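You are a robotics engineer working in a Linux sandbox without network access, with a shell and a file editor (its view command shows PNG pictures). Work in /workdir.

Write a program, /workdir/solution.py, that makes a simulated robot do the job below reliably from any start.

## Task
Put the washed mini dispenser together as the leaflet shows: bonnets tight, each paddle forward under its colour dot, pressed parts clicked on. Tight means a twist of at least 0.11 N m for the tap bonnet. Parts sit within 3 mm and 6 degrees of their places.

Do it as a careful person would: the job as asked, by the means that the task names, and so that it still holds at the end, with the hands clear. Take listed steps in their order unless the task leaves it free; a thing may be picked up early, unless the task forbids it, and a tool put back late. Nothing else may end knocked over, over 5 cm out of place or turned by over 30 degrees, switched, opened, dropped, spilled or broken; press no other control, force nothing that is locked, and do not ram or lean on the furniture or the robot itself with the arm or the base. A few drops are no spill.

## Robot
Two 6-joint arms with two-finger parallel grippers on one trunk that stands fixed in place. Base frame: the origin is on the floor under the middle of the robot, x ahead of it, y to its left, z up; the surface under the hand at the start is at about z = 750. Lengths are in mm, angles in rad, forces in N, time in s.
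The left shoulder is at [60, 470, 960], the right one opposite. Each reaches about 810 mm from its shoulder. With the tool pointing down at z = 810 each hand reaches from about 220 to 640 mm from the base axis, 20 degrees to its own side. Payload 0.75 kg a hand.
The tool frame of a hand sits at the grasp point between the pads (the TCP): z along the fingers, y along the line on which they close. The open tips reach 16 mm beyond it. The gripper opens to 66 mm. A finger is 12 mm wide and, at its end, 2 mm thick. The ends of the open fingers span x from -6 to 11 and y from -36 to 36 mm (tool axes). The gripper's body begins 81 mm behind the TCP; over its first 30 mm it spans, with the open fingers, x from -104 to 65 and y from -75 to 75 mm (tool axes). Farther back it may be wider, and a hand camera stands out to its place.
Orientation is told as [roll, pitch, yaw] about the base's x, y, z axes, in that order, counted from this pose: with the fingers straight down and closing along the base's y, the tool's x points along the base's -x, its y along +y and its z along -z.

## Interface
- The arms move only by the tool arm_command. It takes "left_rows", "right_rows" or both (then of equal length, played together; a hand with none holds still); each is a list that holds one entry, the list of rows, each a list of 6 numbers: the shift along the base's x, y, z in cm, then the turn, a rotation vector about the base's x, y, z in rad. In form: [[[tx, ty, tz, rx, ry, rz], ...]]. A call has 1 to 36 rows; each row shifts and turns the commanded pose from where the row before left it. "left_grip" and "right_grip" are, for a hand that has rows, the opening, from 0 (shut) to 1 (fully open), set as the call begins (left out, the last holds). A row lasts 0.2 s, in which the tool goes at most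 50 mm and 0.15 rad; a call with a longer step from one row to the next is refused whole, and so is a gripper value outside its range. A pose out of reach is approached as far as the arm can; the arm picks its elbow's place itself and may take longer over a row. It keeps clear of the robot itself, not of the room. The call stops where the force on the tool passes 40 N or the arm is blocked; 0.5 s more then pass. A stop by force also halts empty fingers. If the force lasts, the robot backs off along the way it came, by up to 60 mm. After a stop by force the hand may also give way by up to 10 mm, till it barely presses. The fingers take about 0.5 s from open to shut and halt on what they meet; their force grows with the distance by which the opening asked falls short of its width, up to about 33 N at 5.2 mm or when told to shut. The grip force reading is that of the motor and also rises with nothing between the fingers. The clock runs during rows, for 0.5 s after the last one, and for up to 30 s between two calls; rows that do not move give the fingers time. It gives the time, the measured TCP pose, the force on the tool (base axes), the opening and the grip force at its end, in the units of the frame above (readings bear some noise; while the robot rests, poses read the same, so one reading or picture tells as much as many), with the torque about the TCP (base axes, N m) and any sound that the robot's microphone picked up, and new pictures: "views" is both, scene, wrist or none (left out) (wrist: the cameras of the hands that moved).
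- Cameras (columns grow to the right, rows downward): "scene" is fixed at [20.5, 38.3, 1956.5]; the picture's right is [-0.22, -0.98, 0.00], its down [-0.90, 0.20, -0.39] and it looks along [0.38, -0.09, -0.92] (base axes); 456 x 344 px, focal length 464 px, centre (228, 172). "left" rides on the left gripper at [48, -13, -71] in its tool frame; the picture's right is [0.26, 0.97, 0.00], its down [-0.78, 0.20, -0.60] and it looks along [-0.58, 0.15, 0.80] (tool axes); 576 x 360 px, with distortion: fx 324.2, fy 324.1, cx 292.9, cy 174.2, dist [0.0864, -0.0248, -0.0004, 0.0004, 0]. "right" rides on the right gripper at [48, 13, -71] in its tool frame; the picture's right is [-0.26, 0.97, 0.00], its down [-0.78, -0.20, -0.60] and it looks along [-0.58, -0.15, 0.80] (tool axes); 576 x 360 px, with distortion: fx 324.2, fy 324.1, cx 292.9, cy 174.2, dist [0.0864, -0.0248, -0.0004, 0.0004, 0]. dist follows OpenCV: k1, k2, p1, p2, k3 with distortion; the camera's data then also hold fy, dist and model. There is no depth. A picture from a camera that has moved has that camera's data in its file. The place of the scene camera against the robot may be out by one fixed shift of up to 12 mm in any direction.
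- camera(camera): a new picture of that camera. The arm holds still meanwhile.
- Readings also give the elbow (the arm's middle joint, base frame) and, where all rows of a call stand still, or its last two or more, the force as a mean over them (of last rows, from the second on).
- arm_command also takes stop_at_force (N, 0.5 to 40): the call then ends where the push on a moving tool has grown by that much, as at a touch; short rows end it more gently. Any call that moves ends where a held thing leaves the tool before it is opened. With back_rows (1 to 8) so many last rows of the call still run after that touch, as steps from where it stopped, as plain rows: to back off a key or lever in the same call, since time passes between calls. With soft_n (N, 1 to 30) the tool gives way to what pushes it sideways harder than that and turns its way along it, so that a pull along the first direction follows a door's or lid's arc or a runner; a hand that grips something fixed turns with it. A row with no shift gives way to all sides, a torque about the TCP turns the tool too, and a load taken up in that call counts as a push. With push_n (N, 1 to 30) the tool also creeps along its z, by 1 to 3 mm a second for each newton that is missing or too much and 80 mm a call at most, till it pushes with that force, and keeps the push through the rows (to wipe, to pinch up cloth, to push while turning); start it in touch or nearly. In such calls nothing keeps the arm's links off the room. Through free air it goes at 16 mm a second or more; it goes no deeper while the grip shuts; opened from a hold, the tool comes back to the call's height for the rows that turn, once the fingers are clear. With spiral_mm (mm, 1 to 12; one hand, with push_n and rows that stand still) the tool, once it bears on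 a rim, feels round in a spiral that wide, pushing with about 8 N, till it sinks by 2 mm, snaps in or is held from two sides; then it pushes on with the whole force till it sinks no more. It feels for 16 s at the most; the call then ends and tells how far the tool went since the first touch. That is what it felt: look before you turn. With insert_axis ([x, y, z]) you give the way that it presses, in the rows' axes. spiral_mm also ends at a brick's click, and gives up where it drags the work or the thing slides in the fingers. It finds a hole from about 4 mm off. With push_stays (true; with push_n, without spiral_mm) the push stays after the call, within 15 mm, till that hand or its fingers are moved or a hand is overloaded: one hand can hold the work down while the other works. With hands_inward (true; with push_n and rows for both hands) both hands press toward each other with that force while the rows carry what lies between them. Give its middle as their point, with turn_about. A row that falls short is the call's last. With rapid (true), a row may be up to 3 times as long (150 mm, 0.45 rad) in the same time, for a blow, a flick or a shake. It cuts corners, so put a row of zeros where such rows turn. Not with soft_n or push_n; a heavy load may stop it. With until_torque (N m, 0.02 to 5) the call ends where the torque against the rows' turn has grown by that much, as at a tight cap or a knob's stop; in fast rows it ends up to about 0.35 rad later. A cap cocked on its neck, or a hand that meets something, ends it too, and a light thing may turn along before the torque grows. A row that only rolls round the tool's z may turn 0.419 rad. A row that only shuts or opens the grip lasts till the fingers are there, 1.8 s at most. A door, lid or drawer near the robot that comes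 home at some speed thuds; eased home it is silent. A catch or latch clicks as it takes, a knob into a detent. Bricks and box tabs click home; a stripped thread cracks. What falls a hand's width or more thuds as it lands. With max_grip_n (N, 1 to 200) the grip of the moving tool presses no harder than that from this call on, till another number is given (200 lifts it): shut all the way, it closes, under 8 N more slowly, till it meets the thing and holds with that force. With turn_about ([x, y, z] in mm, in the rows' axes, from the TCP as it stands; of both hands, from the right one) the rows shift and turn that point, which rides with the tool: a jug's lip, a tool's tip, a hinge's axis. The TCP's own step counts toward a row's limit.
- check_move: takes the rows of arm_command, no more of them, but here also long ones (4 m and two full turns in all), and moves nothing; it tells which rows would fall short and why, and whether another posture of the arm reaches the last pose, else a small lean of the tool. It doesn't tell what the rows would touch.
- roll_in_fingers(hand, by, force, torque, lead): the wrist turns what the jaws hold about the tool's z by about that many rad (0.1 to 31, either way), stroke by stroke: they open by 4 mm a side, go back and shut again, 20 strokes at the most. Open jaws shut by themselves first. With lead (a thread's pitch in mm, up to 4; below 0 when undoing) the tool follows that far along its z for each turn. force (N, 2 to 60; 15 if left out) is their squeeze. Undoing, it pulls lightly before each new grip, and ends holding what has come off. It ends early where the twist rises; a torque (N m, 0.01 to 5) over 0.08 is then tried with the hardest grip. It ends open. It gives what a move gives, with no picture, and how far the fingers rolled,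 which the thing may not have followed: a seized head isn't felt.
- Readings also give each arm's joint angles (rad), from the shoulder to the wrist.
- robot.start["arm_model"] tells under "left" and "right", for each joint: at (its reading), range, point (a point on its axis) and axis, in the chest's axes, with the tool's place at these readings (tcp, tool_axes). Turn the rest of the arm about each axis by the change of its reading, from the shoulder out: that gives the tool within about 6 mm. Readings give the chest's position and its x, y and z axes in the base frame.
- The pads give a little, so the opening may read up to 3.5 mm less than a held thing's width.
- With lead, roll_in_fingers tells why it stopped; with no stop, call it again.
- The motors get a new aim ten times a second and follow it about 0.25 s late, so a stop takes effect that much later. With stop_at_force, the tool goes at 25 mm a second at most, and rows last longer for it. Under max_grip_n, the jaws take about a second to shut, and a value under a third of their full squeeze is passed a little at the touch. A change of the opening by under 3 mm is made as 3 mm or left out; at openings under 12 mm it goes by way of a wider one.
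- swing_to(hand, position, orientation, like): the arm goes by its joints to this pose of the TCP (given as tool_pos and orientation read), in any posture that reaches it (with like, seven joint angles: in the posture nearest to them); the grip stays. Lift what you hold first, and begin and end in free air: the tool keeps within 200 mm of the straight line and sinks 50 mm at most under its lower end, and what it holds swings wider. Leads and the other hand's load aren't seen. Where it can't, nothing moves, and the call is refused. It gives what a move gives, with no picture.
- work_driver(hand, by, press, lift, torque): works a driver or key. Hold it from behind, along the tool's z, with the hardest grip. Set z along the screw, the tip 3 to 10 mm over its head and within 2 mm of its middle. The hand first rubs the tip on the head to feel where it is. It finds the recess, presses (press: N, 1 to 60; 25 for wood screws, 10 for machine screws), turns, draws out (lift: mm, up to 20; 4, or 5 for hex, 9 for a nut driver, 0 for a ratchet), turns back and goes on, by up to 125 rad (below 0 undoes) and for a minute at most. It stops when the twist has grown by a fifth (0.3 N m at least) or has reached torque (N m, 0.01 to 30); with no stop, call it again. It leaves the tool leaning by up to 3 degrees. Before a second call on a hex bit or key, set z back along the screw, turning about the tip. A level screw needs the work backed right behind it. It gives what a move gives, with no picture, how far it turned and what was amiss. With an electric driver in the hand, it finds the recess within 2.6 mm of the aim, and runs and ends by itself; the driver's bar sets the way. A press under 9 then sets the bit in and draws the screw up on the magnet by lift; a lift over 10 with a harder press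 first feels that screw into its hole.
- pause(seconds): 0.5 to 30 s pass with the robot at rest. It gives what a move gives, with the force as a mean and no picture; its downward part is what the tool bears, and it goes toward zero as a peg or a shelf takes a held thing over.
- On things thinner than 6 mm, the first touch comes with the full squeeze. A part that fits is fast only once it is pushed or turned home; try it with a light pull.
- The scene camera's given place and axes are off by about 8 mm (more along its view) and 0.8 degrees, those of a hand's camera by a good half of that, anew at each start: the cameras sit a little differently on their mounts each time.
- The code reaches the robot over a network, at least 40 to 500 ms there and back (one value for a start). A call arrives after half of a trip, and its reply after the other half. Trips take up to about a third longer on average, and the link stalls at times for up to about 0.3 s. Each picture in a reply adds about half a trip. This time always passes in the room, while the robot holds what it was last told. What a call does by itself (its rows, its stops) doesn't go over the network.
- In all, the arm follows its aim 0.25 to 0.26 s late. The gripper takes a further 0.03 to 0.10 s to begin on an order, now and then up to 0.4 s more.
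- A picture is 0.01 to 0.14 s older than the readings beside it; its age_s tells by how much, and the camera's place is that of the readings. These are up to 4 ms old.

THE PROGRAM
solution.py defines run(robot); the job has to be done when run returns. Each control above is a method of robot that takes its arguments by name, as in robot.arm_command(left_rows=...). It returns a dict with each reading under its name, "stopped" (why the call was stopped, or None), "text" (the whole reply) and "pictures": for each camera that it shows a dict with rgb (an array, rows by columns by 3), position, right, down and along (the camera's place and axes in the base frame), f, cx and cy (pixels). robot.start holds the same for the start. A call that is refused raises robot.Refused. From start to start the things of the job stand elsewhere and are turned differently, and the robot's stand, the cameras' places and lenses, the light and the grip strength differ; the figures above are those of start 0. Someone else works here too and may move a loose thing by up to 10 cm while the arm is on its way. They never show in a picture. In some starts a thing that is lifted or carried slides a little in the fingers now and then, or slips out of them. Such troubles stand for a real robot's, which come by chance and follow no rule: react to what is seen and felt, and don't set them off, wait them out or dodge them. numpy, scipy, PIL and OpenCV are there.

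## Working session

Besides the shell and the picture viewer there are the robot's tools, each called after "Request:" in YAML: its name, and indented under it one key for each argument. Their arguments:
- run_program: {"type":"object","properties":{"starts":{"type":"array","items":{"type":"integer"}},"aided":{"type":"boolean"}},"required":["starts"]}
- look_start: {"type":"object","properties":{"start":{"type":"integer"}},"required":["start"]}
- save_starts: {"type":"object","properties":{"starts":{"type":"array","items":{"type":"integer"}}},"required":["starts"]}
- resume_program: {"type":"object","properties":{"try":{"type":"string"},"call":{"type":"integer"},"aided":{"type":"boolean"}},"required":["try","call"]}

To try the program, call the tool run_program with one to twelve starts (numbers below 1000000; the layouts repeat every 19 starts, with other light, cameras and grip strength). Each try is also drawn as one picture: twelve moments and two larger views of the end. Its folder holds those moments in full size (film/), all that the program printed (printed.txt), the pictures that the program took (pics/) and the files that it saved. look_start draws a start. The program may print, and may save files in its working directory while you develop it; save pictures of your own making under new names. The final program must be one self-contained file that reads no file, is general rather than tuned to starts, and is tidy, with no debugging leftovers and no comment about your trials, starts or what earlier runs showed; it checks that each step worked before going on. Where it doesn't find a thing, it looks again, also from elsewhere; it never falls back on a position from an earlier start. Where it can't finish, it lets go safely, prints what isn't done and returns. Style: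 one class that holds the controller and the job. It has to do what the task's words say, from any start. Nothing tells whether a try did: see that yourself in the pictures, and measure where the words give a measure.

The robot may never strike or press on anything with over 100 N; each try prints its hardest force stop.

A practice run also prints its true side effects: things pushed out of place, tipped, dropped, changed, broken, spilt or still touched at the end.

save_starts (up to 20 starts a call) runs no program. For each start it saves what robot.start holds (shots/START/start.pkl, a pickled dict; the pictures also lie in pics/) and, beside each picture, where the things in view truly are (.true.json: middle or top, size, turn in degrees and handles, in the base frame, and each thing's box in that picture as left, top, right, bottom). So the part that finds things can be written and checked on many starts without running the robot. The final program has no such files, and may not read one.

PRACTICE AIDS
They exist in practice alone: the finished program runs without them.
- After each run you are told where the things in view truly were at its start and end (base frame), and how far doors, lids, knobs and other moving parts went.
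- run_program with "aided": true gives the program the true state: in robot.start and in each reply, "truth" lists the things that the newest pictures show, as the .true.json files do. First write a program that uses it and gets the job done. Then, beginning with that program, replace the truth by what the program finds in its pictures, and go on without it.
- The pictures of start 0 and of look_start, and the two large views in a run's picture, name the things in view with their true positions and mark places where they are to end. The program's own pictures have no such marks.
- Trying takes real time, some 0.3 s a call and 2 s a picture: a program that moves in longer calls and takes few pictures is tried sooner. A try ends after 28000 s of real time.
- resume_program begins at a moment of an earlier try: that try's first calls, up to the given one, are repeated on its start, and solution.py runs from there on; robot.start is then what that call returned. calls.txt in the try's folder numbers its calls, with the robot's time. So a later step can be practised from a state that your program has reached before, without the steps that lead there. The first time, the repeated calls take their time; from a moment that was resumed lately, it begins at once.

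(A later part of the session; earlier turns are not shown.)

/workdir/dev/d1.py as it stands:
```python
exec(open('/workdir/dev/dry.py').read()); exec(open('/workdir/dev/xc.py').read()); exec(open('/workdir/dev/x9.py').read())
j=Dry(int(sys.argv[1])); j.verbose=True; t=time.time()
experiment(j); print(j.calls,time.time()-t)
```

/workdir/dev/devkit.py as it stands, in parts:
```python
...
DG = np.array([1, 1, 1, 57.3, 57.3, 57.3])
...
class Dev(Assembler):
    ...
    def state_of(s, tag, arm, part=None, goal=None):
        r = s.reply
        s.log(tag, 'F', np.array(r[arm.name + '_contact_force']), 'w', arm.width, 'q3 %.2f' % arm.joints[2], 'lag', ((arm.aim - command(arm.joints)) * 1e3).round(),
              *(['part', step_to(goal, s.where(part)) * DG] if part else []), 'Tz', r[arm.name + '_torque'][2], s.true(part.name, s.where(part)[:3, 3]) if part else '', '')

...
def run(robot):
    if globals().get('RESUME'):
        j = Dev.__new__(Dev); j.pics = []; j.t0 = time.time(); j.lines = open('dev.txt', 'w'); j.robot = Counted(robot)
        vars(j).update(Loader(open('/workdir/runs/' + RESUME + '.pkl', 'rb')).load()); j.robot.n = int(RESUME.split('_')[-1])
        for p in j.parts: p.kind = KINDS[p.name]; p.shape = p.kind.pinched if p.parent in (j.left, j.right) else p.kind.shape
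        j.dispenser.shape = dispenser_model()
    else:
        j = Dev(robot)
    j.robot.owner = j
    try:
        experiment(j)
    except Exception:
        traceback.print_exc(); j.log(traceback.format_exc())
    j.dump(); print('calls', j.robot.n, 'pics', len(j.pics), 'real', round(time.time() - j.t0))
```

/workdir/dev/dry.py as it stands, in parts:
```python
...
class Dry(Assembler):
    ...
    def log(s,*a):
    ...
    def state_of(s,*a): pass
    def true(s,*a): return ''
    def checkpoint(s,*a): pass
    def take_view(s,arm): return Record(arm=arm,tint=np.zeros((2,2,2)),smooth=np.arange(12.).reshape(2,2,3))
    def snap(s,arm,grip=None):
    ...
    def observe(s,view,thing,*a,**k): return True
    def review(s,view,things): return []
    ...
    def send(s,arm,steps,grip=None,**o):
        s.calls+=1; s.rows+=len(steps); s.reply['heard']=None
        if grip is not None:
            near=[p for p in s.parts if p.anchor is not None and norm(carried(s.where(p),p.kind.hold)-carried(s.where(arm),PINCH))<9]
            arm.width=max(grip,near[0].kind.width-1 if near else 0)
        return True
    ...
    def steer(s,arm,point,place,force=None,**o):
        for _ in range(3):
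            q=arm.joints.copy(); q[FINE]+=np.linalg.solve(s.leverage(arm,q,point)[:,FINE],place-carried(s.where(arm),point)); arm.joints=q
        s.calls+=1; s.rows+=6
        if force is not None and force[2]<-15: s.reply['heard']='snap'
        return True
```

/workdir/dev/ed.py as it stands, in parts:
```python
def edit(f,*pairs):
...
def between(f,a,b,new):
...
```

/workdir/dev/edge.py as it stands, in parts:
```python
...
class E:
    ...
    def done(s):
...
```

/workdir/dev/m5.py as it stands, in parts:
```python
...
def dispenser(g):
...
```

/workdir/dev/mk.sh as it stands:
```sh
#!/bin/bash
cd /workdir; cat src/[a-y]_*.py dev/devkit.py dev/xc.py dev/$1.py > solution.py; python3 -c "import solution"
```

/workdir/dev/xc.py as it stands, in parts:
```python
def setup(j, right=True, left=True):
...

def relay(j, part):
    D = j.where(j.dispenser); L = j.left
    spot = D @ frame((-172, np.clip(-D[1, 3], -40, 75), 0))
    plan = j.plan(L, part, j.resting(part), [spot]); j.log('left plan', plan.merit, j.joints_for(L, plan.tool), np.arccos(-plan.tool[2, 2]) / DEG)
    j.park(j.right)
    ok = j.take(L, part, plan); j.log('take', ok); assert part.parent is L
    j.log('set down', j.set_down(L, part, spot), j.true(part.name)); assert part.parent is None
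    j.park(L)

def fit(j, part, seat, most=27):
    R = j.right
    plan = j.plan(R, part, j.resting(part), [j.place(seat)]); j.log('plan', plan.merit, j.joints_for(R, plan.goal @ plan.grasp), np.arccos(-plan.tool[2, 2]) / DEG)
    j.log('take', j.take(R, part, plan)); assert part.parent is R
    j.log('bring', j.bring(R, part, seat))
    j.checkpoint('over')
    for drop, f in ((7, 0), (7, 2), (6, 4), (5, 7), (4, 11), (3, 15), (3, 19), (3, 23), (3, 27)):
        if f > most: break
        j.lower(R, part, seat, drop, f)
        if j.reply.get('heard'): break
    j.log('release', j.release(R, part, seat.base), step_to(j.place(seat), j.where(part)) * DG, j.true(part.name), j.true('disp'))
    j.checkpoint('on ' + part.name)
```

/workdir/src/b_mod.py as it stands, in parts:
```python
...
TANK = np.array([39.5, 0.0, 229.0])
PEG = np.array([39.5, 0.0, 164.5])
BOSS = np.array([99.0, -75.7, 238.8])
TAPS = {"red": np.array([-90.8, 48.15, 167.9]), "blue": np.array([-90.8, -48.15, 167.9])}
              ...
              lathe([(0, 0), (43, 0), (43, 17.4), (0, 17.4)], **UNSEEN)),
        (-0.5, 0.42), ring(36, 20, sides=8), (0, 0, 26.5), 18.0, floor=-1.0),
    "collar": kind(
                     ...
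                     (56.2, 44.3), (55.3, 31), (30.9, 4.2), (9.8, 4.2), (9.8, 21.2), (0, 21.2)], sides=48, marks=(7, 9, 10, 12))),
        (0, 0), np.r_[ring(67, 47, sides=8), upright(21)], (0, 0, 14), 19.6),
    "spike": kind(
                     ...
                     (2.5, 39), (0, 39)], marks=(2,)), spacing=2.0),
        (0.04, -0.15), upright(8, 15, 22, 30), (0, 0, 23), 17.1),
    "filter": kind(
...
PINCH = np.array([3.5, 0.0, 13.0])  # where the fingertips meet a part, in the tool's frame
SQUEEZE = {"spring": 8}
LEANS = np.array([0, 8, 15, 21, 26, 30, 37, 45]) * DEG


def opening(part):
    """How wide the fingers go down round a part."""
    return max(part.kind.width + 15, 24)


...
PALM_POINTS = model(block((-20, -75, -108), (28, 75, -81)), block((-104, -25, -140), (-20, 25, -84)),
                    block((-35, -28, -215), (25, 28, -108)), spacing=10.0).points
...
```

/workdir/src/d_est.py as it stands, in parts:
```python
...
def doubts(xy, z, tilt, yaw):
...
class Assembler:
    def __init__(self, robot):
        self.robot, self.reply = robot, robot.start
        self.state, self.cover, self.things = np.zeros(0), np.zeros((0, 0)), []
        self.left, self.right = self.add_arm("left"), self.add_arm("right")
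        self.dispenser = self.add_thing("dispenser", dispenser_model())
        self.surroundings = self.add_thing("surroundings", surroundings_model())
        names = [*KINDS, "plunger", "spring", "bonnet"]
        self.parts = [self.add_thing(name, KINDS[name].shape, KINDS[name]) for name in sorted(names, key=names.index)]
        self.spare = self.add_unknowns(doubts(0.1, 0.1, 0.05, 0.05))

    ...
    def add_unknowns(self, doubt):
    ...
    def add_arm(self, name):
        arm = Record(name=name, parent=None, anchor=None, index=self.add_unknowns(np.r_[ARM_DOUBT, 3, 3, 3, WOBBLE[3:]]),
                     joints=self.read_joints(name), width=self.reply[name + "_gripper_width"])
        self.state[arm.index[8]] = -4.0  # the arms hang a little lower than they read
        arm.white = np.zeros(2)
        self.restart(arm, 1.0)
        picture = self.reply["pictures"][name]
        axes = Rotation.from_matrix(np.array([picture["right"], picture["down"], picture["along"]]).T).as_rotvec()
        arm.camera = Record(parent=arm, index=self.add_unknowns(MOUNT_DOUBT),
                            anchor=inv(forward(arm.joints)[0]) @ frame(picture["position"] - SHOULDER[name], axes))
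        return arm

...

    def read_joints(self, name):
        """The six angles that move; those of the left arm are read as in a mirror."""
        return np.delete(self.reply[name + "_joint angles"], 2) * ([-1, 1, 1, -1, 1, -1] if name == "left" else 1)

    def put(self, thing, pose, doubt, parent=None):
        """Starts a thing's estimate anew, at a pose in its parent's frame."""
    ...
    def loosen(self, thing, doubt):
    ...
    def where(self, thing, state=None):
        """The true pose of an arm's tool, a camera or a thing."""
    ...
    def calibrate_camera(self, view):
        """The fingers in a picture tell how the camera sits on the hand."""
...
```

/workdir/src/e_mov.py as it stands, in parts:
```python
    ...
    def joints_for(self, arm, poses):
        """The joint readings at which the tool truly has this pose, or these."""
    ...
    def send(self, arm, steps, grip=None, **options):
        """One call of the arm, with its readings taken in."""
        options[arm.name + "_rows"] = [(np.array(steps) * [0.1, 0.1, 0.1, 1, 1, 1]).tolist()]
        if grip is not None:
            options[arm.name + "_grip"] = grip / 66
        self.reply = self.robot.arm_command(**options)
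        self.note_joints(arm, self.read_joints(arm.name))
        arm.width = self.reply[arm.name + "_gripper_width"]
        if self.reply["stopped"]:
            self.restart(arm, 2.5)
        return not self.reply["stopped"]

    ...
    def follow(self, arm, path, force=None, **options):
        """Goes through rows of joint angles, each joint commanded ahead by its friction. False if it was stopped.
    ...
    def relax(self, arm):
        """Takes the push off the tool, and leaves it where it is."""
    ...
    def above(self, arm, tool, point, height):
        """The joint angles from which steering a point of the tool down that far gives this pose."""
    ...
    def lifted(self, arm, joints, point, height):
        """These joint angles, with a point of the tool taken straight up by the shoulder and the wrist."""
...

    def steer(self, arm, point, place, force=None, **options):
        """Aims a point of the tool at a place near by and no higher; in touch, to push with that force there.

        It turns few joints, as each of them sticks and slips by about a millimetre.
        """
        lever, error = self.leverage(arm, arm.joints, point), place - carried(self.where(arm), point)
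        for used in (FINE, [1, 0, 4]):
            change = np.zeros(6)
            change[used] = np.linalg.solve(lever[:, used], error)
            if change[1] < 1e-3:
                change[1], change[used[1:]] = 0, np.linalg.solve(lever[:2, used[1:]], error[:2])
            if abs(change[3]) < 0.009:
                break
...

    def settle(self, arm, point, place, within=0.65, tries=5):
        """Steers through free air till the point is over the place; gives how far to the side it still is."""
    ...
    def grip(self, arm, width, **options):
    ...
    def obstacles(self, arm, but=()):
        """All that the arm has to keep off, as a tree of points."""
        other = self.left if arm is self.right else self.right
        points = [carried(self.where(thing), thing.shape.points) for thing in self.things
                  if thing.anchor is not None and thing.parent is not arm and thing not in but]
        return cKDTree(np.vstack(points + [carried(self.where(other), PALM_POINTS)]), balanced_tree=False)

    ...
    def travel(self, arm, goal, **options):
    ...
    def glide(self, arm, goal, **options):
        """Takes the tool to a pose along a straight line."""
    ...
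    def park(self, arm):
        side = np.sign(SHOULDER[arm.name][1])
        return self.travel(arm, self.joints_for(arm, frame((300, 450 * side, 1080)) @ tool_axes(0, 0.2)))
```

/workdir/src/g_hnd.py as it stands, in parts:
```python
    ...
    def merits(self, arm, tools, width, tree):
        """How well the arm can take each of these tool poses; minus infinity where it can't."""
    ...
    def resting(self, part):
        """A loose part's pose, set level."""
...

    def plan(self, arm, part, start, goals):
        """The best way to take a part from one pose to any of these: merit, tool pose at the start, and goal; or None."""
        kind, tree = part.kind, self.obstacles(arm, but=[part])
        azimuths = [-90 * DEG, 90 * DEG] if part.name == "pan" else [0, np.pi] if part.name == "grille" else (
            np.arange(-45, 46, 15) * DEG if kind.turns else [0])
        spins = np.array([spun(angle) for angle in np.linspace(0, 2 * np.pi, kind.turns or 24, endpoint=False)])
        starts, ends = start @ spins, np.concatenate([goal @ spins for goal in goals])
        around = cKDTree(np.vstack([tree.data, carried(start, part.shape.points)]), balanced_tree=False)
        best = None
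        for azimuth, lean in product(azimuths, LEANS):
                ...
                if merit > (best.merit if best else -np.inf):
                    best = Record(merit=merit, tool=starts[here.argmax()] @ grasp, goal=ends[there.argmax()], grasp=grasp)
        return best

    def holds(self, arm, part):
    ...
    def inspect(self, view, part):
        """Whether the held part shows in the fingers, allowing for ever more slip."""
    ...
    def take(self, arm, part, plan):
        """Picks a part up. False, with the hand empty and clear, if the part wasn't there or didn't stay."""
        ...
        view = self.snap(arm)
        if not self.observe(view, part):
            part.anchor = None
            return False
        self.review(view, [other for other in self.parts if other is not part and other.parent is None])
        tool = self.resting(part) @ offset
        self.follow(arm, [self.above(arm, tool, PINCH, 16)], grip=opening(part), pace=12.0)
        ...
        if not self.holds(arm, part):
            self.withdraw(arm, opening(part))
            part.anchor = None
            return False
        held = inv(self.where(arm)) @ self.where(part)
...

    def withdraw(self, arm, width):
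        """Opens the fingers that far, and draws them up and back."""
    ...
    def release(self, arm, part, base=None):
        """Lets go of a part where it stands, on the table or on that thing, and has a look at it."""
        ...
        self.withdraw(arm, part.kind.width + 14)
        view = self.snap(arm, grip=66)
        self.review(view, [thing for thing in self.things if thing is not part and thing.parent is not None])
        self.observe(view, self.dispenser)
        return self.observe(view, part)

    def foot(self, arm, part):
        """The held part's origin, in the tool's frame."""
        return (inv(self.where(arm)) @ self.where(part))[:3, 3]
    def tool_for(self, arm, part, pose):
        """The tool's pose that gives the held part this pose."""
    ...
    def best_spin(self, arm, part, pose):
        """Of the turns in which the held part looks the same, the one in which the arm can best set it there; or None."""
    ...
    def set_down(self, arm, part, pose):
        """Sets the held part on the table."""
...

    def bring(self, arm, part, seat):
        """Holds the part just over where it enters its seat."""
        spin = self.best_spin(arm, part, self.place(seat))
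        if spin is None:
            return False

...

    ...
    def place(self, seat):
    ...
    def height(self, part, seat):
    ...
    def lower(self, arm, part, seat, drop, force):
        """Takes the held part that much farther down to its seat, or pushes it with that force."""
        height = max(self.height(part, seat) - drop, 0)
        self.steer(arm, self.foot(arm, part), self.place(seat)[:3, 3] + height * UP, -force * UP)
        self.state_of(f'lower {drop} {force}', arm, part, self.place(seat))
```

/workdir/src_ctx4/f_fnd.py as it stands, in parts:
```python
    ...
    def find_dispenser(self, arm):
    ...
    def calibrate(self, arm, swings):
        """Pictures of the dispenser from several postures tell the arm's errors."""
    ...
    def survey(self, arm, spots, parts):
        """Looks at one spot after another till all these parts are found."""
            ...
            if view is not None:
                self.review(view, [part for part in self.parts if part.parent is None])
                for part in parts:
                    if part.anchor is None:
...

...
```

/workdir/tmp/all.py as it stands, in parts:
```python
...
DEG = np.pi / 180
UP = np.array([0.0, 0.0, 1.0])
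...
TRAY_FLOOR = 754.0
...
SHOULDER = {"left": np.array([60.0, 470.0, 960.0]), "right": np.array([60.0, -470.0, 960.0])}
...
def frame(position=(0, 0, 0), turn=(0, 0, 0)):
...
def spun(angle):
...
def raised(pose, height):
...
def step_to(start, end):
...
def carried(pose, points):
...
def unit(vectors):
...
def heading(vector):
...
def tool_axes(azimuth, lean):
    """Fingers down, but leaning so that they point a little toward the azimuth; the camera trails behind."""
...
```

View /workdir/tmp/a.png

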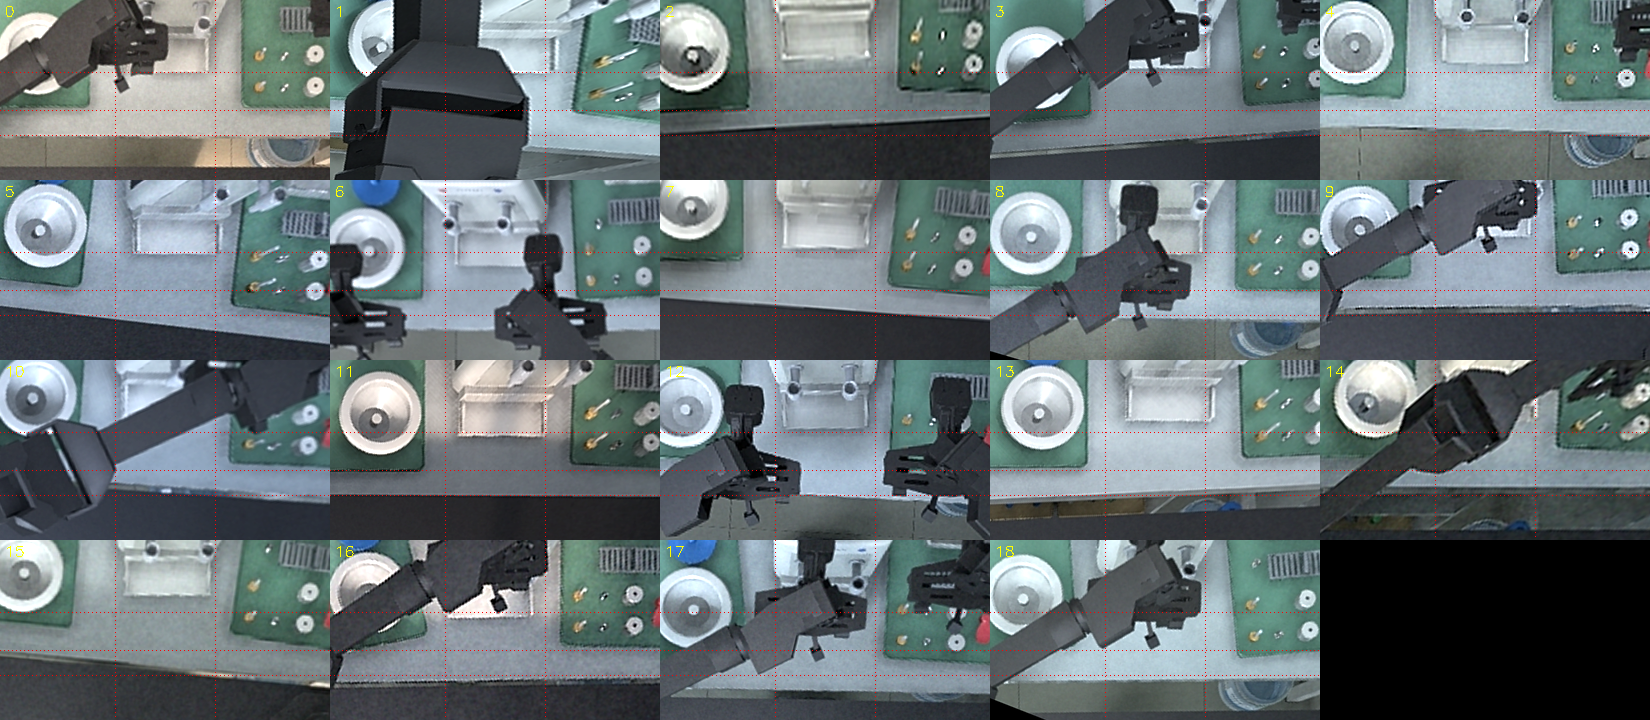

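```bash
cd /workdir
python3 - <<'E'
exec(open('dev/ed.py').read())
edit('src/b_mod.py',('(0, 0, 26.5), 18.0, floor=-1.0)','(0, 0, 28.5), 18.0, floor=-1.0)'),('(0, 0, 14), 19.6)','(0, 0, 15), 19.6)'),('(0, 0, 23), 17.1)','(0, 0, 24), 17.1)'),
('LEANS = np.array([0, 8, 15, 21, 26, 30, 37, 45]) * DEG','LEANS = np.array([0, 8, 15, 21, 25, 28, 31, 34, 38, 45]) * DEG'),
('SQUEEZE = {"spring": 8}','SQUEEZE = {"spring": 8, "bonnet": 20}'))
edit('src/g_hnd.py',
('''    def plan(self, arm, part, start, goals):
        """The best way to take a part from one pose to any of these: merit, tool pose at the start, and goal; or None."""
        kind, tree = part.kind, self.obstacles(arm, but=[part])
''','''    def plan(self, arm, part, goal):
        """The best way to take a part to that pose: its merit, and the tool's pose at the start; or None."""
        kind, tree, start = part.kind, self.obstacles(arm, but=[part]), self.resting(part)
'''),
('''        starts, ends = start @ spins, np.concatenate([goal @ spins for goal in goals])
        around = cKDTree(np.vstack([tree.data, carried(start, part.shape.points)]), balanced_tree=False)
''','''        starts, ends = start @ spins, goal @ spins
        own = part.shape.points[norm(part.shape.points - kind.hold, axis=1) > 17]
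        around = cKDTree(np.vstack([tree.data, carried(start, own)]), balanced_tree=False)
'''),
('''                    best = Record(merit=merit, tool=starts[here.argmax()] @ grasp, goal=ends[there.argmax()], grasp=grasp)
''','''                    best = Record(merit=merit, tool=starts[here.argmax()] @ grasp)
                    best.log = f'lean {lean / DEG:.0f} here {here.max():.1f} there {there.max():.1f} q {self.joints_for(arm, ends[there.argmax()] @ grasp)}'
        self.log('plan', arm.name, part.name, best and best.log)
'''),
('''        spin = self.best_spin(arm, part, self.place(seat))
''','''        spin = self.best_spin(arm, part, raised(self.place(seat), seat.stop))
'''),
('''        height = max(self.height(part, seat) - drop, 0)
''','''        height = max(self.height(part, seat) - drop, seat.stop)
'''))
open('src/g_hnd.py','a').write('''
    def best_tool(self, arm, spot, point, width, but, leans=LEANS):
        """The best tool pose that has this point of the tool at a spot, or None."""
        toward = heading(spot - SHOULDER[arm.name])
        tools = np.array([frame(spot) @ tool_axes(toward + swing, lean) @ frame(-point)
                          for lean, swing in product(leans, np.arange(-60, 61, 15) * DEG)])
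        merit = self.merits(arm, tools, width, self.obstacles(arm, but)) + 2 * np.abs(tools[:, 2, 2])
        self.log('tool merit', merit.max(), self.joints_for(arm, tools[merit.argmax()]), np.arccos(-tools[merit.argmax()][2, 2]) / DEG)
        return tools[merit.argmax()] if merit.max() > -np.inf else None

    def press(self, arm, part, seat):
        """Presses a part down with the shut fingertips till it clicks."""
        top = carried(self.place(seat), part.shape.high * UP)
        tool = self.best_tool(arm, top, HEEL, 0, [part])
        if tool is None or not self.travel(arm, self.above(arm, tool, HEEL, max(self.height(part, seat), 0) + 14), grip=0):
            return False
        self.settle(arm, HEEL, top + (max(self.height(part, seat), 0) + 4) * UP, within=1.5, tries=2)
        for force in PUSHES:
            self.steer(arm, HEEL, top, -force * UP)
            self.state_of(f'press {force} {carried(self.where(arm), HEEL) - top}', arm)
            if self.clicked:
                break
        self.relax(arm)
        self.follow(arm, [self.lifted(arm, arm.joints, HEEL, 30)], pace=10.0)
        return self.clicked
''')
edit('src/b_mod.py',('SQUEEZE =','''HEEL, TOE = np.array([7.0, 0.0, 15.7]), np.array([-1.0, 0.0, 15.7])  # where shut, leaning fingers press down and ahead
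PUSHES = (6, 13, 18, 22, 26, 30)
SQUEEZE ='''))
edit('src/e_mov.py',('''        if self.reply["stopped"]:
''','''        self.clicked = self.clicked or any(sound in self.reply.get("heard", "") for sound in ("snap", "click"))
        if self.reply["stopped"]:
'''))
edit('src/d_est.py',('self.robot, self.reply = robot, robot.start','self.robot, self.reply, self.clicked = robot, robot.start, False'))
edit('dev/dry.py',("s.reply['heard']='snap'","s.clicked=True"),("; s.reply['heard']=None",""))
edit('dev/devkit.py',("j = Dev.__new__(Dev); j.pics = [];","j = Dev.__new__(Dev); j.pics = []; j.clicked = False;"))
between('dev/xc.py','def relay(',None,'''def relay(j, part):
    D = j.where(j.dispenser); L = j.left
    spot = D @ frame((-190, np.clip(-D[1, 3], -40, 75), 0))
    plan = j.plan(L, part, spot)
    j.park(j.right)
    ok = j.take(L, part, plan); j.log('take', ok); assert part.parent is L
    j.log('set down', j.set_down(L, part, spot), j.true(part.name)); assert part.parent is None
    j.park(L)

def fit(j, part, seat, most=27):
    R = j.right
    plan = j.plan(R, part, raised(j.place(seat), seat.stop))
    j.log('take', j.take(R, part, plan)); assert part.parent is R
    j.log('bring', j.bring(R, part, seat))
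    j.checkpoint('over'); j.clicked = False
    for drop, f in ((7, 0), (7, 2), (6, 4), (5, 7), (4, 11), (3, 15), (3, 19), (3, 23), (3, 27)):
        if f > most: break
        j.lower(R, part, seat, drop, f)
        if j.clicked: break
    j.log('release', j.release(R, part, seat.base), step_to(j.place(seat), j.where(part)) * DG, j.true(part.name), j.true('disp'))
    if seat.stop: j.log('press', j.press(R, part, seat), j.true(part.name))
    j.checkpoint('on ' + part.name)
''')
E
cat > dev/x9.py <<'E'

def experiment(j):
    if not globals().get('RESUME'): setup(j, right=False)
    D = j.dispenser; baffle, collar, spike, filt = j.parts[:4]
    for part, seat, most in ((baffle, Record(base=D, pose=frame(PEG - 14.5 * UP), entry=15, stop=8), 2), (collar, Record(base=D, pose=frame(TANK - 41 * UP), entry=14, stop=0), 27),
                       (spike, Record(base=collar, pose=frame(4 * UP), entry=18, stop=0), 27), (filt, Record(base=D, pose=frame(BOSS - 11 * UP), entry=12, stop=0), 27)):
        j.tag = part.name
        if part.parent is None:
            relay(j, part); j.checkpoint('relayed')
            fit(j, part, seat, most)
E
for n in 3 0 2; do python3 dev/d1.py $n | grep "plan\|merit\|False"; done
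```

```text
    plan left baffle lean 0 here 4.0 there 4.0 q [-1.13  0.74  1.34  0.    1.06 -0.01]
    spin merit 3.9924586010701235
    plan right baffle lean 25 here 1.1 there 1.0 q [ 0.82  0.8   0.74 -0.05  1.17  0.11]
    spin merit 1.154132262493308
    tool merit 2.702732450238203 [ 0.81  0.81  0.71 -0.    1.18  0.  ] 25.000000000000004
    plan left collar lean 0 here 3.3 there 4.0 q [-1.13  0.76  1.34  0.    1.04 -0.01]
    spin merit 3.992458601070123
    plan right collar lean 25 here 2.4 there 0.5 q [ 0.82  0.81  0.67 -0.05  1.23  0.11]
    spin merit 0.6179868721382487
    plan left spike lean 0 here 2.4 there 4.0 q [-1.13  0.75  1.34  0.    1.05 -0.01]
    spin merit 3.9924586010701235
    plan right spike lean 38 here 1.9 there 1.3 q [ 0.81  0.59  1.1  -0.    0.79  0.01]
    spin merit 0.2524278961710051
    plan left filter lean 0 here 3.1 there 4.0 q [-1.13  0.77  1.34  0.    1.03 -0.01]
    spin merit 3.992458601070123
    plan right filter lean 38 here 1.9 there 3.9 q [ 0.64  0.53  1.12  0.06  0.83 -0.1 ]
    spin merit 3.9378306657982183
    plan left baffle lean 0 here 3.9 there 3.6 q [-1.09  0.88  1.06  0.    1.2  -0.05]
    spin merit 3.6298708741067305
    plan right baffle lean 25 here 0.9 there 3.2 q [ 0.65  0.64  1.03  0.07  1.04 -0.16]
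    spin merit 3.398005271224437
    tool merit 5.079042552217267 [0.67 0.65 1.01 0.   1.05 0.  ] 25.000000000000004
    plan left collar lean 0 here 4.0 there 3.7 q [-1.09  0.9   1.06 -0.    1.17 -0.05]
    spin merit 3.6743913823234573
    plan right collar lean 25 here 2.3 there 2.9 q [ 0.65  0.64  0.98  0.06  1.09 -0.15]
    spin merit 3.0352305268676
    plan left spike lean 0 here 4.0 there 3.6 q [-1.09  0.89  1.06  0.    1.19 -0.05]
    spin merit 3.6470589778125646
    plan right spike lean 31 here 2.1 there 1.7 q [ 0.66  0.55  1.12  0.02  0.93 -0.04]
    spin merit 0.7857837847177435
    plan left filter lean 0 here 3.9 there 3.7 q [-1.09  0.91  1.06  0.    1.17 -0.05]
    spin merit 3.6768514026819137
    plan right filter lean 34 here 2.0 there 3.9 q [ 0.51  0.53  1.08  0.01  0.93 -0.02]
    spin merit 3.8533758033005214
    plan left baffle lean 0 here 3.7 there 4.0 q [-1.13  0.77  1.29  0.    1.09 -0.04]
    spin merit 3.969574241835021
    plan right baffle lean 25 here 1.1 there -0.0 q [ 0.82  0.87  0.61 -0.03  1.23  0.07]
    spin merit 0.023808632421515562
    tool merit 1.5143629659799926 [ 0.81  0.89  0.56 -0.    1.25  0.  ] 25.000000000000004
    plan left collar lean 0 here 3.3 there 4.0 q [-1.13  0.79  1.29  0.    1.06 -0.04]
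    spin merit 3.969574241835021
    plan right collar lean 28 here 1.3 there 0.7 q [ 0.82  0.8   0.69 -0.04  1.16  0.08]
    spin merit 0.7230001948266411
    plan left spike lean 0 here 2.4 there 4.0 q [-1.13  0.77  1.29  0.    1.08 -0.04]
    spin merit 3.969574241835021
    plan right spike lean 38 here 1.9 there 0.7 q [ 0.8   0.64  1.02  0.03  0.82 -0.05]
    spin merit -0.41972602042021345
    plan left filter lean 0 here 3.0 there 4.0 q [-1.13  0.79  1.29  0.    1.06 -0.04]
    spin merit 3.969574241835021
    plan right filter lean 38 here 1.9 there 3.2 q [ 0.64  0.59  1.02  0.09  0.88 -0.14]
    spin merit 3.4054168146049246
```

```bash
cd /workdir && python3 - <<'E'
exec(open('dev/ed.py').read())
between('src/g_hnd.py','    def bring(',None,'''    def best_tool(self, arm, spot, point, width, but=()):
        """The best tool pose that has this point of the tool at a spot, or None."""
        toward = heading(spot - SHOULDER[arm.name])
        tools = np.array([frame(spot) @ tool_axes(toward + swing, lean) @ frame(-point)
                          for lean, swing in product(LEANS, np.arange(-60, 61, 15) * DEG)])
        merit = self.merits(arm, tools, width, self.obstacles(arm, but)) + 2 * np.abs(tools[:, 2, 2])
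        self.log('tool merit', merit.max(), self.joints_for(arm, tools[merit.argmax()]), np.arccos(-tools[merit.argmax()][2, 2]) / DEG)
        return tools[merit.argmax()] if merit.max() > -np.inf else None

    def spare_spot(self, part):
        """A free place on the table before the dispenser, where both arms reach."""
        table = self.where(self.surroundings)
        tree = cKDTree(np.vstack([carried(self.where(thing), thing.shape.points) for thing in self.things
                                  if thing is not part and thing.anchor is not None]), balanced_tree=False)

        def drawback(spot):
            room = tree.query(carried(table @ frame(spot), part.shape.points[::5]), distance_upper_bound=40)[0].min()
            left, right = (norm((carried(table, spot) - shoulder)[:2]) for shoulder in SHOULDER.values())
            return max(left - 30, right) + 3 * max(-195 - spot[0], 0) - 2 * min(room, 30) - 20 * min(room, 7)

        return table @ frame(min(product(range(-220, -179, 10), range(-60, 101, 10), [0]), key=drawback))

    def free_hand(self, arm):
        """Sets down what the hand still holds, or notes that it is gone."""
        for part in (part for part in self.parts if part.parent is arm):
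            if self.holds(arm, part):
                self.set_down(arm, part, self.spare_spot(part))
            else:
                self.forget(part)

    def relay(self, part):
        """The left hand sets a part where the right one reaches it."""
        spot = self.spare_spot(part)
        plan = self.plan(self.left, part, spot)
        if plan and self.park(self.right):
            self.take(self.left, part, plan)
            self.free_hand(self.left)
            self.park(self.left)

    def shift(self, arm, way):
        """Slides the dispenser that far over the table, by its blue tap."""
        def spot():
            return carried(self.where(self.dispenser), TAPS["blue"] - 11 * UP)

        tool = self.best_tool(arm, spot(), PINCH, 42)
        if tool is None or not self.travel(arm, self.above(arm, tool, PINCH, 30), grip=42):
            return
        self.check_dispenser(self.snap(arm))
        self.settle(arm, PINCH, spot(), within=1.5, tries=3)
        self.grip(arm, 0, max_grip_n=200)
        start = self.where(arm)
        for _ in range(3):
            left = (start[:3, 3] + way - self.where(arm)[:3, 3]) @ unit(way)
            if left > 3:
                self.glide(arm, frame(way) @ start, force=10 * unit(way), pace=4.0)
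                self.state_of(f'shift {step_to(start, self.where(arm)) * DG} {self.true("disp")}', arm)
        self.relax(arm)
        went = step_to(start, self.where(arm))[:3] * [1, 1, 0]
        self.put(self.dispenser, frame(went) @ self.where(self.dispenser), doubts(5, 0.01, 0.01, 3))
        self.withdraw(arm, 46)
        self.calibrate(arm, VIEWS["right"][:3])
''')
edit('src/g_hnd.py',
('''        if not self.observe(view, part):
            part.anchor = None
            return False
''','''        if not self.observe(view, part):
            self.forget(part)
            return False
'''),
('''            self.withdraw(arm, opening(part))
            part.anchor = None
''','''            self.withdraw(arm, opening(part))
            self.forget(part)
'''),
('''        self.review(view, [other for other in self.parts if other is not part and other.parent is None])
''','''        self.review(view, [other for other in self.loose() if other is not part])
'''),
('''        view = self.snap(arm, grip=66)
        self.review(view, [thing for thing in self.things if thing is not part and thing.parent is not None])
        self.observe(view, self.dispenser)
        return self.observe(view, part)
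''','''        view = self.snap(arm, grip=66)
        if base is not None:
            self.check_dispenser(view, but=part)
        if not self.observe(view, part):
            self.forget(part)
        return part.anchor is not None
'''))
edit('src/f_fnd.py',
('''                self.review(view, [part for part in self.parts if part.parent is None])
''','''                for part in self.review(view, self.loose()):
                    self.forget(part)
'''),
('''            part.anchor = None
        return part.anchor is not None
''','''            self.forget(part)
        return part.anchor is not None
'''))
open('src/f_fnd.py','a').write('''
    def loose(self):
        return [part for part in self.parts if part.parent is None]

    def forget(self, part):
        """The part isn't where it was thought to be; that place is the first to look at."""
        part.hint = np.r_[self.where(part)[:2, 3], TRAY_FLOOR]
        part.anchor, part.parent, part.shape = None, None, part.kind.shape

    def locate(self, part):
        """Looks for a part where it last was, then all over the trays and the table before the dispenser."""
        first = self.left if part in self.parts[:4] else self.right
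        spots = [(arm, carried(self.where(self.surroundings), spot)) for arm in (first, self.other(first)) for spot in SPOTS[arm.name]]
        if part.hint is not None:
            near = self.left if part.hint[1] > 130 else self.right
            spots = [(near, part.hint + [x, y, 0]) for x, y in ((0, 0), (-50, -60), (-50, 60), (60, 0))] + spots
        for arm, spot in spots:
            if part.anchor is None and self.park(self.other(arm)):
                self.survey(arm, [spot], [part])
        return self.park(self.left) and part.anchor is not None

    def check_dispenser(self, view, but=None):
        """Corrects the estimates of the dispenser, which may have been nudged, and of the parts on it."""
        self.loosen(self.dispenser, doubts(0.3, 0, 0, 0.1))
        self.observe(view, self.dispenser)
        self.review(view, [part for part in self.parts if part is not but and part.parent not in (None, self.left, self.right)])
''')
edit('src/d_est.py',('anchor=None,\n                       index=self.add_unknowns(np.ones(6)))','anchor=None, hint=None,\n                       index=self.add_unknowns(np.ones(6)))'),
('''        arm = Record(name=name, parent=None''','''        arm = Record(number=name, name=name, parent=None'''),
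('''    def read_joints(''','''    def other(self, arm):
        return self.left if arm is self.right else self.right

    def read_joints('''))
edit('src/e_mov.py',('''        other = self.left if arm is self.right else self.right
''',''),('carried(self.where(other), PALM_POINTS)','carried(self.where(self.other(arm)), PALM_POINTS)'),
('''        side = np.sign(SHOULDER[arm.name][1])
        return self.travel(arm, self.joints_for(arm, frame((300, 450 * side, 1080)) @ tool_axes(0, 0.2)))
''','''        joints = self.joints_for(arm, frame((300, 450 * np.sign(SHOULDER[arm.name][1]), 1080)) @ tool_axes(0, 0.2))
        return norm(joints - arm.joints) < 0.2 or self.travel(arm, joints)
'''))
edit('src/b_mod.py',('''def opening(part):''','''# Views of the dispenser (spot, distance, slope, swing), and spots round it where its parts lie
VIEWS = {"right": [((-30, 0, 200), 250, 55, 15), ((-70, 0, 170), 220, 30, -45), ((-70, 0, 170), 220, 45, 15),
                   ((-70, 0, 150), 230, 60, -30)],
         "left": [((-30, 0, 200), 280, 40, 0), ((-70, 0, 170), 240, 30, 35), ((-70, 0, 170), 250, 50, -10)]}
SPOTS = {"right": [(20, -290, 10), (-120, -230, 10), (-120, -370, 10), (-60, -300, 10), (20, -200, 10), (20, -390, 10),
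                   (-170, -60, 0), (-170, 50, 0), (-60, -480, 0), (-180, -300, 0)],
         "left": [(-100, 270, 10), (-60, 390, 10), (50, 420, 10), (50, 270, 10), (-130, 400, 10), (120, 330, 10),
                  (-30, 500, 0), (-30, 180, 0), (-180, 200, 0)]}
TANK_REACH = 650.0  # how far from its shoulder the hand can work down in the tank


def opening(part):'''))
open('src/h_job.py','w').write('''
    # ------------------------------------------------------------ fitting parts

    def place(self, seat, offset=(0, 0, 0)):
        """The pose of a part in its seat, or that far off it."""
        return self.where(seat.base) @ seat.pose @ frame(offset)

    def misfit(self, part, seat):
        """The step from a seat to the part, in the seat's frame; turns in which the part looks the same don't count."""
        pose = inv(self.place(seat)) @ self.where(part)
        period = 2 * np.pi / (part.kind.turns or 1000)
        return np.r_[pose[:3, 3], pose[:2, 2], (heading(pose[:2, 0]) + period / 2) % period - period / 2]

    def bring(self, arm, part, seat):
        """Holds the part just over where it enters its seat."""
        spin = self.best_spin(arm, part, self.place(seat, seat.stop))
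        if spin is None:
            return False

        def joints(height):
            tool = self.tool_for(arm, part, self.place(seat, seat.entry - 3 * UP) @ spin)
            return self.above(arm, tool, self.foot(arm, part), height)

        def check():
            view = self.snap(arm)
            self.check_dispenser(view)
            return self.holds(arm, part) and self.inspect(view, part)

        if not (self.travel(arm, joints(28)) and check()):
            return False
        self.state_of('seen', arm, part, seat)
        self.follow(arm, [joints(14)], pace=5.0)
        self.steer(arm, self.foot(arm, part), self.place(seat, seat.entry + 5 * UP)[:3, 3])
        if not check():
            return False
        self.state_of('seen', arm, part, seat)
        off = self.settle(arm, self.foot(arm, part), self.place(seat, seat.entry + 3 * UP)[:3, 3])
        self.state_of('settled', arm, part, seat)
        return off < 2

    def lower(self, arm, part, seat, drop, force):
        """Takes the held part that much farther down, pushing with that force if it meets something. Gives its height."""
        offset = np.r_[seat.stop[:2], max(self.misfit(part, seat)[2] - drop, seat.stop[2])]
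        self.steer(arm, self.foot(arm, part), self.place(seat, offset)[:3, 3], -force * UP)
        self.state_of(f'lower {drop} {force}', arm, part, seat)
        return self.misfit(part, seat)[2] - seat.stop[2]

    def insert(self, arm, part, seat):
        """Takes the held part from its seat's entry to where the hand lets go. False if it bears on the rim."""
        if seat.entry[0] != seat.stop[0]:
            self.glide(arm, frame(self.place(seat)[:3, 0] * (seat.stop - seat.entry)[0] - 2 * UP) @ self.where(arm), pace=5.0)
            self.state_of('slid', arm, part, seat)
        force, height = 0, self.misfit(part, seat)[2] - seat.stop[2]
        while height > 1.5 and force < 8 and self.holds(arm, part):
            before, height = height, self.lower(arm, part, seat, 8, force)
            force += 2.5 * (before - height < 2)
        return height < 3.5 and self.holds(arm, part)

    def press(self, arm, part, seat):
        """Presses a part down with the shut fingertips till it clicks."""
        top, height = carried(self.place(seat), part.shape.high * UP), max(self.misfit(part, seat)[2], 0)
        tool = self.best_tool(arm, top, HEEL, 0, [part])
        if tool is None or not self.travel(arm, self.above(arm, tool, HEEL, height + 14), grip=0):
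            return
        self.settle(arm, HEEL, top + (height + 4) * UP, within=1.5, tries=2)
        for force in PUSHES:
            if not self.clicked:
                self.steer(arm, HEEL, top, -force * UP)
                self.state_of(f'press {force} {carried(self.where(arm), HEEL) - top}', arm)
        self.relax(arm)
        self.follow(arm, [self.lifted(arm, arm.joints, HEEL, 30)], pace=10.0)

    def push_in(self, arm, part, seat):
        """Pushes the pan home with the shut fingertips."""
        ahead, way = self.place(seat)[:3, 0], -self.misfit(part, seat)[0]
        tool = self.best_tool(arm, self.place(seat, (part.shape.low[0], 0, 13))[:3, 3], TOE, 0, [part])
        if tool is None or not self.travel(arm, self.joints_for(arm, frame(-(way + 16) * ahead) @ tool), grip=0):
            return
        for force in (2, 6):
            self.glide(arm, tool, force=force * ahead, pace=4.0)
            self.state_of(f'push in {force} {step_to(tool, self.where(arm)) * DG} {self.true("pan")} {self.true("disp")}', arm)
        self.put(part, seat.pose, doubts(2, 0.5, 0.5, 1), seat.base)
        self.glide(arm, frame(-25 * ahead + 20 * UP) @ self.where(arm), pace=10.0)

    def screw(self, arm, part, seat):
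        """Turns a bonnet down stroke by stroke, till the twist rises with it all the way down. Ends with open fingers."""
        tool = inv(self.place(seat)) @ self.where(arm)
        grasp = frame(part.kind.hold) @ tool_axes(heading(tool[:2, 1]) - np.pi / 2, np.arccos(-tool[2, 2])) @ frame(-PINCH)
        width, angles = part.kind.width + 10, np.arange(-56, 57, 8) * DEG

        def poses(height, turns):
            return self.place(seat, height * UP) @ np.array([spun(turn) for turn in turns]) @ grasp

        merit = self.merits(arm, poses(0, angles), width, self.obstacles(arm))
        angles = angles[merit > merit.max() - 6]
        self.log('strokes', angles[[0, -1]] / DEG, merit)
        height, turns, tight = THREAD, angles[angles < 0], False
        for stroke in range(int(40 / max(np.ptp(angles), 0.5))):
            self.follow(arm, self.joints_for(arm, poses(height, turns[::-1])), force=-3 * UP, grip=0, wait=4, until_torque=0.22)
            resisted = bool(self.reply["stopped"]) or self.reply[arm.name + "_torque"][2] > 0.2
            self.state_of(f'stroke {stroke} {height:.1f} {self.reply[arm.name + "_torque"]} {self.true("bonnet", self.place(seat)[:3, 3])}', arm)
            height = max(height - PITCH * np.ptp(turns) / (2 * np.pi), 0)
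            self.put(part, seat.pose @ frame(height * UP), doubts(0.3, 2, 0.7, 0.1), seat.base)
            self.follow(arm, self.joints_for(arm, poses(height, angles[1:])), grip=width, wait=2, rest=1)
            if resisted or stroke % 4 == 0 or height < 0.5:
                view = self.snap(arm)
                self.check_dispenser(view, but=part)
                if not self.observe(view, part):
                    return False
                height = self.misfit(part, seat)[2]
                self.log('bonnet', self.misfit(part, seat) * DG)
                if resisted and height < 0.8 and tight:
                    return True
                tight = resisted and height < 0.8
            turns = angles[:-1]
        return False

    def secure(self, arm, part, seat):
        """Makes an inserted part fast in its own way, and lets go of it. False if that didn't work."""
        self.clicked = False
        if seat.way == "screw":
            tight = self.screw(arm, part, seat)
            self.withdraw(arm, part.kind.width + 14)
            return tight
        for force in PUSHES if seat.way == "press" and not seat.stop[2] else ():
            if not self.clicked:
                self.lower(arm, part, seat, 3, force)
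        if not self.release(arm, part, seat.base):
            return False
        self.log('let go', self.misfit(part, seat) * DG, self.true(part.name, self.where(part)[:3, 3]))
        if seat.way == "slide" or seat.way == "press" and not self.clicked:
            (self.push_in if seat.way == "slide" else self.press)(arm, part, seat)
            self.loosen(part, doubts(0.5, 5, 1, 0))
            view = self.snap(arm, grip=66)
            self.check_dispenser(view, but=part)
            if not self.observe(view, part):
                return False
        return self.clicked or seat.way != "press"

    def seated(self, part, seat):
        misfit = self.misfit(part, seat)
        self.log('misfit', part.name, misfit * DG, self.true(part.name, self.where(part)[:3, 3]), self.true('disp'))
        return norm(misfit[:3]) < 2.5 + 3 * (part.name == "spring") and norm(misfit[3:]) < (4.5 + 10 * (part.name == "spring")) * DEG

    def fit(self, seat, spares):
        """Fits one of these parts in its seat, trying anew after what goes wrong; gives that part, or None."""
        arm = self.right
        for _ in range(7):
            part = min(spares, key=lambda part: (part.anchor is None, part.parent is None))
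            if part.anchor is None and not self.locate(part):
                return None
            if part.parent is not arm:
                plan = self.plan(arm, part, self.place(seat, seat.stop))
                if part.parent is None and (plan is None or self.where(part)[1, 3] > 60 and not part.relayed):
                    self.relay(part)
                    continue
                if plan is None or not self.take(arm, part, plan):
                    self.free_hand(arm)
                    continue
            if self.bring(arm, part, seat) and self.insert(arm, part, seat):
                if self.secure(arm, part, seat) and self.seated(part, seat):
                    return part
            else:
                self.relax(arm)
                self.free_hand(arm)
        return None

    # ------------------------------------------------------------ the job

    def seats(self):
        """The leaflet's steps. entry is where a part first meets its seat, and stop where the hand lets go of it."""
        def seat(name, place, way, entry, stop=(0, 0, 0), base=self.dispenser):
            return Record(name=name, base=base, pose=frame(place), way=way, entry=np.array(entry), stop=np.array(stop))

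        def at_taps(name, height, way, entry, stop=0):
            return [seat(name.format(colour), (*tap[:2], height), way, entry * UP, stop * UP) for colour, tap in TAPS.items()]

        collar, pan = self.parts[1], self.parts[4]
        return [seat("baffle", PEG - 14.5 * UP, "press", 15 * UP, 8 * UP), seat("collar", TANK - 40 * UP, "press", 14 * UP),
                seat("spike", 4 * UP, "press", 18 * UP, base=collar), seat("filter", BOSS - 10 * UP, "press", 11 * UP),
                seat("pan", (-89, 0, 4.5), "slide", (-68, 0, 3), (-26, 0, 0)), seat("grille", 18 * UP, "lay", 6 * UP, base=pan),
                *at_taps("plunger", 150, "lay", 17), *at_taps("spring", 164.3, "lay", 38, 8),
                *at_taps("bonnet", 158.8, "screw", 21, THREAD), *at_taps("{} paddle", 186.2, "press", 16)]

    def get_bearings(self):
        """Finds the dispenser and its parts, and learns the errors of arms and cameras on the way."""
        for arm in (self.right, self.left):
            self.calibrate_camera(self.take_view(arm))
        if not (self.park(self.left) and self.find_dispenser(self.right)):
            return False
        for arm, parts in ((self.right, self.parts[4:]), (self.left, self.parts[:4])):
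            self.calibrate(arm, VIEWS[arm.name])
            if arm is self.right:
                self.put(self.surroundings, self.where(self.dispenser), doubts(0.1, 0.1, 0.01, 0.01))
            self.survey(arm, carried(self.where(self.surroundings), SPOTS[arm.name][:6]), parts)
            self.park(arm)
        return True

    def draw_near(self):
        """Slides the dispenser toward the right arm where its tank is too far off."""
        pose = self.where(self.dispenser)
        beyond = norm((carried(pose, TANK) - SHOULDER["right"])[:2]) - TANK_REACH
        self.log('beyond', beyond)
        if beyond > 8:
            self.shift(self.right, pose[:3, :3] @ [-0.96, -0.4, 0] * beyond)

    def slide_back(self):
        """Slides the dispenser back to near where it stood."""
        for _ in range(2):
            way = step_to(self.where(self.dispenser), self.where(self.surroundings))[:3] * [1, 1, 0]
            self.log('displaced', way)
            if norm(way) > 38:
                self.shift(self.right, way - 25 * unit(way))

    def work(self):
        """Does the job; gives the steps that are left."""
        steps, spares = self.seats(), list(self.parts)
        if self.get_bearings():
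            self.checkpoint('surveyed')
            self.draw_near()
            while steps:
                if steps[0].way == "slide":
                    self.slide_back()
                self.tag = steps[0].name
                part = self.fit(steps[0], [part for part in spares if part.name == steps[0].name])
                if part is None:
                    break
                spares.remove(part)
                steps.pop(0)
        return steps
''')
edit('src/h_job.py',("(plan is None or self.where(part)[1, 3] > 60 and not part.relayed)","(plan is None or plan.merit < -8)"))
edit('src/b_mod.py',('PUSHES =','THREAD, PITCH = 6.0, 2.0  # how far a bonnet goes down its thread, and how far in a turn\nPUSHES ='))
edit('dev/devkit.py',("step_to(goal, s.where(part)) * DG","(s.misfit(part, goal) if isinstance(goal, Record) else step_to(goal, s.where(part))) * DG"))
E
cat > dev/xc.py <<'E'
def steps_from(j, first, last=14, skip=()):
    steps = j.seats()
    if not hasattr(j, 'done'): j.done = {}
    for k in range(first, last):
        if k in skip: continue
        j.tag = steps[k].name; j.log('STEP', k, j.tag)
        if k == 4: j.slide_back()
        part = j.fit(steps[k], [p for p in j.parts if p.name == steps[k].name and p.number not in j.done.values()])
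        if part is None: j.log('FAILED', k); return
        j.done[k] = part.number; j.checkpoint(f'done {k} {j.tag}')
    j.log('FINISHED')
E
cat > dev/x10.py <<'E'

def experiment(j):
    j.log('bearings', j.get_bearings()); j.checkpoint('surveyed')
    j.draw_near(); j.checkpoint('near')
    steps_from(j, 0)
E
python3 - <<'E'
exec(open('/workdir/dev/ed.py').read())
edit('dev/dry.py',('''    def steer(s''','''    def screw(s,arm,part,seat):
        s.reply['stopped']='x'; s.reply['right_torque']=[0,0,0]; return super().screw(arm,part,seat)
    def release(s,arm,part,base=None):
        r=super().release(arm,part,base)
        if part.name in('baffle','spring') and base is not None: part.anchor[2,3]-=8
        return r
    def steer(s'''))
edit('dev/d1.py',('x9','x10'))
E
python3 dev/d1.py 6 | grep -v "width\|at grasp\|route\|bonnet \[" | cut -c1-200
```

```text
    bearings True
    beyond 71.6094858023971
    tool merit 5.867160852994403 [ 0.7   0.62  1.15  0.    1.01 -0.  ] 21.0
    STEP 0 baffle
    plan right baffle None
    plan left baffle lean 25 here 1.8 there 2.4 q [-1.05  0.67  1.55  0.55  0.77 -1.43]
    spin merit 2.4489622930783783
    plan right baffle lean 25 here 1.6 there 0.1 q [ 0.65  0.84  0.66  0.06  1.21 -0.15]
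    spin merit -0.0542750032151971
    let go [ 0.11  0.09 -0.    0.    0.    0.04] 
    tool merit 2.032112983827058 [0.67 0.86 0.63 0.   1.22 0.  ] 25.000000000000004
    misfit baffle [ 0.11  0.09 -0.    0.    0.    0.04]  
    STEP 1 collar
    plan right collar None
    plan left collar lean 0 here 4.0 there 3.6 q [-0.9   0.81  1.25  0.    1.08 -0.64]
    spin merit 3.611183392492466
    plan right collar lean 28 here 1.9 there 0.9 q [ 0.65  0.78  0.73  0.07  1.14 -0.15]
    spin merit 1.0754644269928373
    let go [ 0.19  0.15 -0.    0.    0.    0.04] 
    misfit collar [ 0.19  0.15 -0.    0.    0.    0.04]  
    STEP 2 spike
    plan right spike None
    plan left spike lean 0 here 4.0 there 3.3 q [-0.87  0.86  1.12 -0.    1.16  0.96]
    spin merit 3.264966389328249
    plan right spike lean 38 here 1.7 there 0.9 q [ 0.66  0.62  1.05  0.03  0.81 -0.05]
    spin merit -0.2042763950278273
    let go [ 0.54 -0.02 -0.01  0.    0.   -0.  ] 
    misfit spike [ 0.54 -0.02 -0.01  0.    0.   -0.  ]  
    STEP 3 filter
    plan right filter None
    plan left filter lean 8 here 4.0 there 3.1 q [-0.84  0.84  1.19 -0.14  1.03  1.06]
    spin merit 3.050176801421205
    plan right filter lean 38 here 2.2 there 2.5 q [ 0.52  0.65  0.92  0.    0.92 -0.01]
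    spin merit 2.5110474901035063
    let go [ 0.17  0.09 -0.    0.    0.    0.12] 
    misfit filter [ 0.17  0.09 -0.    0.    0.    0.12]  
    STEP 4 pan
    displaced [68.75 28.64  0.  ]
    tool merit 5.867160852994403 [ 0.75  0.37  1.56 -0.    0.84  0.  ] 21.0
    displaced [23.08  9.62  0.  ]
    plan right pan None
    plan left pan None
    plan right pan None
    plan left pan None
    plan right pan None
    plan left pan None
    plan right pan None
    plan left pan None
    plan right pan None
    plan left pan None
    plan right pan None
    plan left pan None
    plan right pan None
    plan left pan None
    FAILED 4
218 24.512820959091187
```

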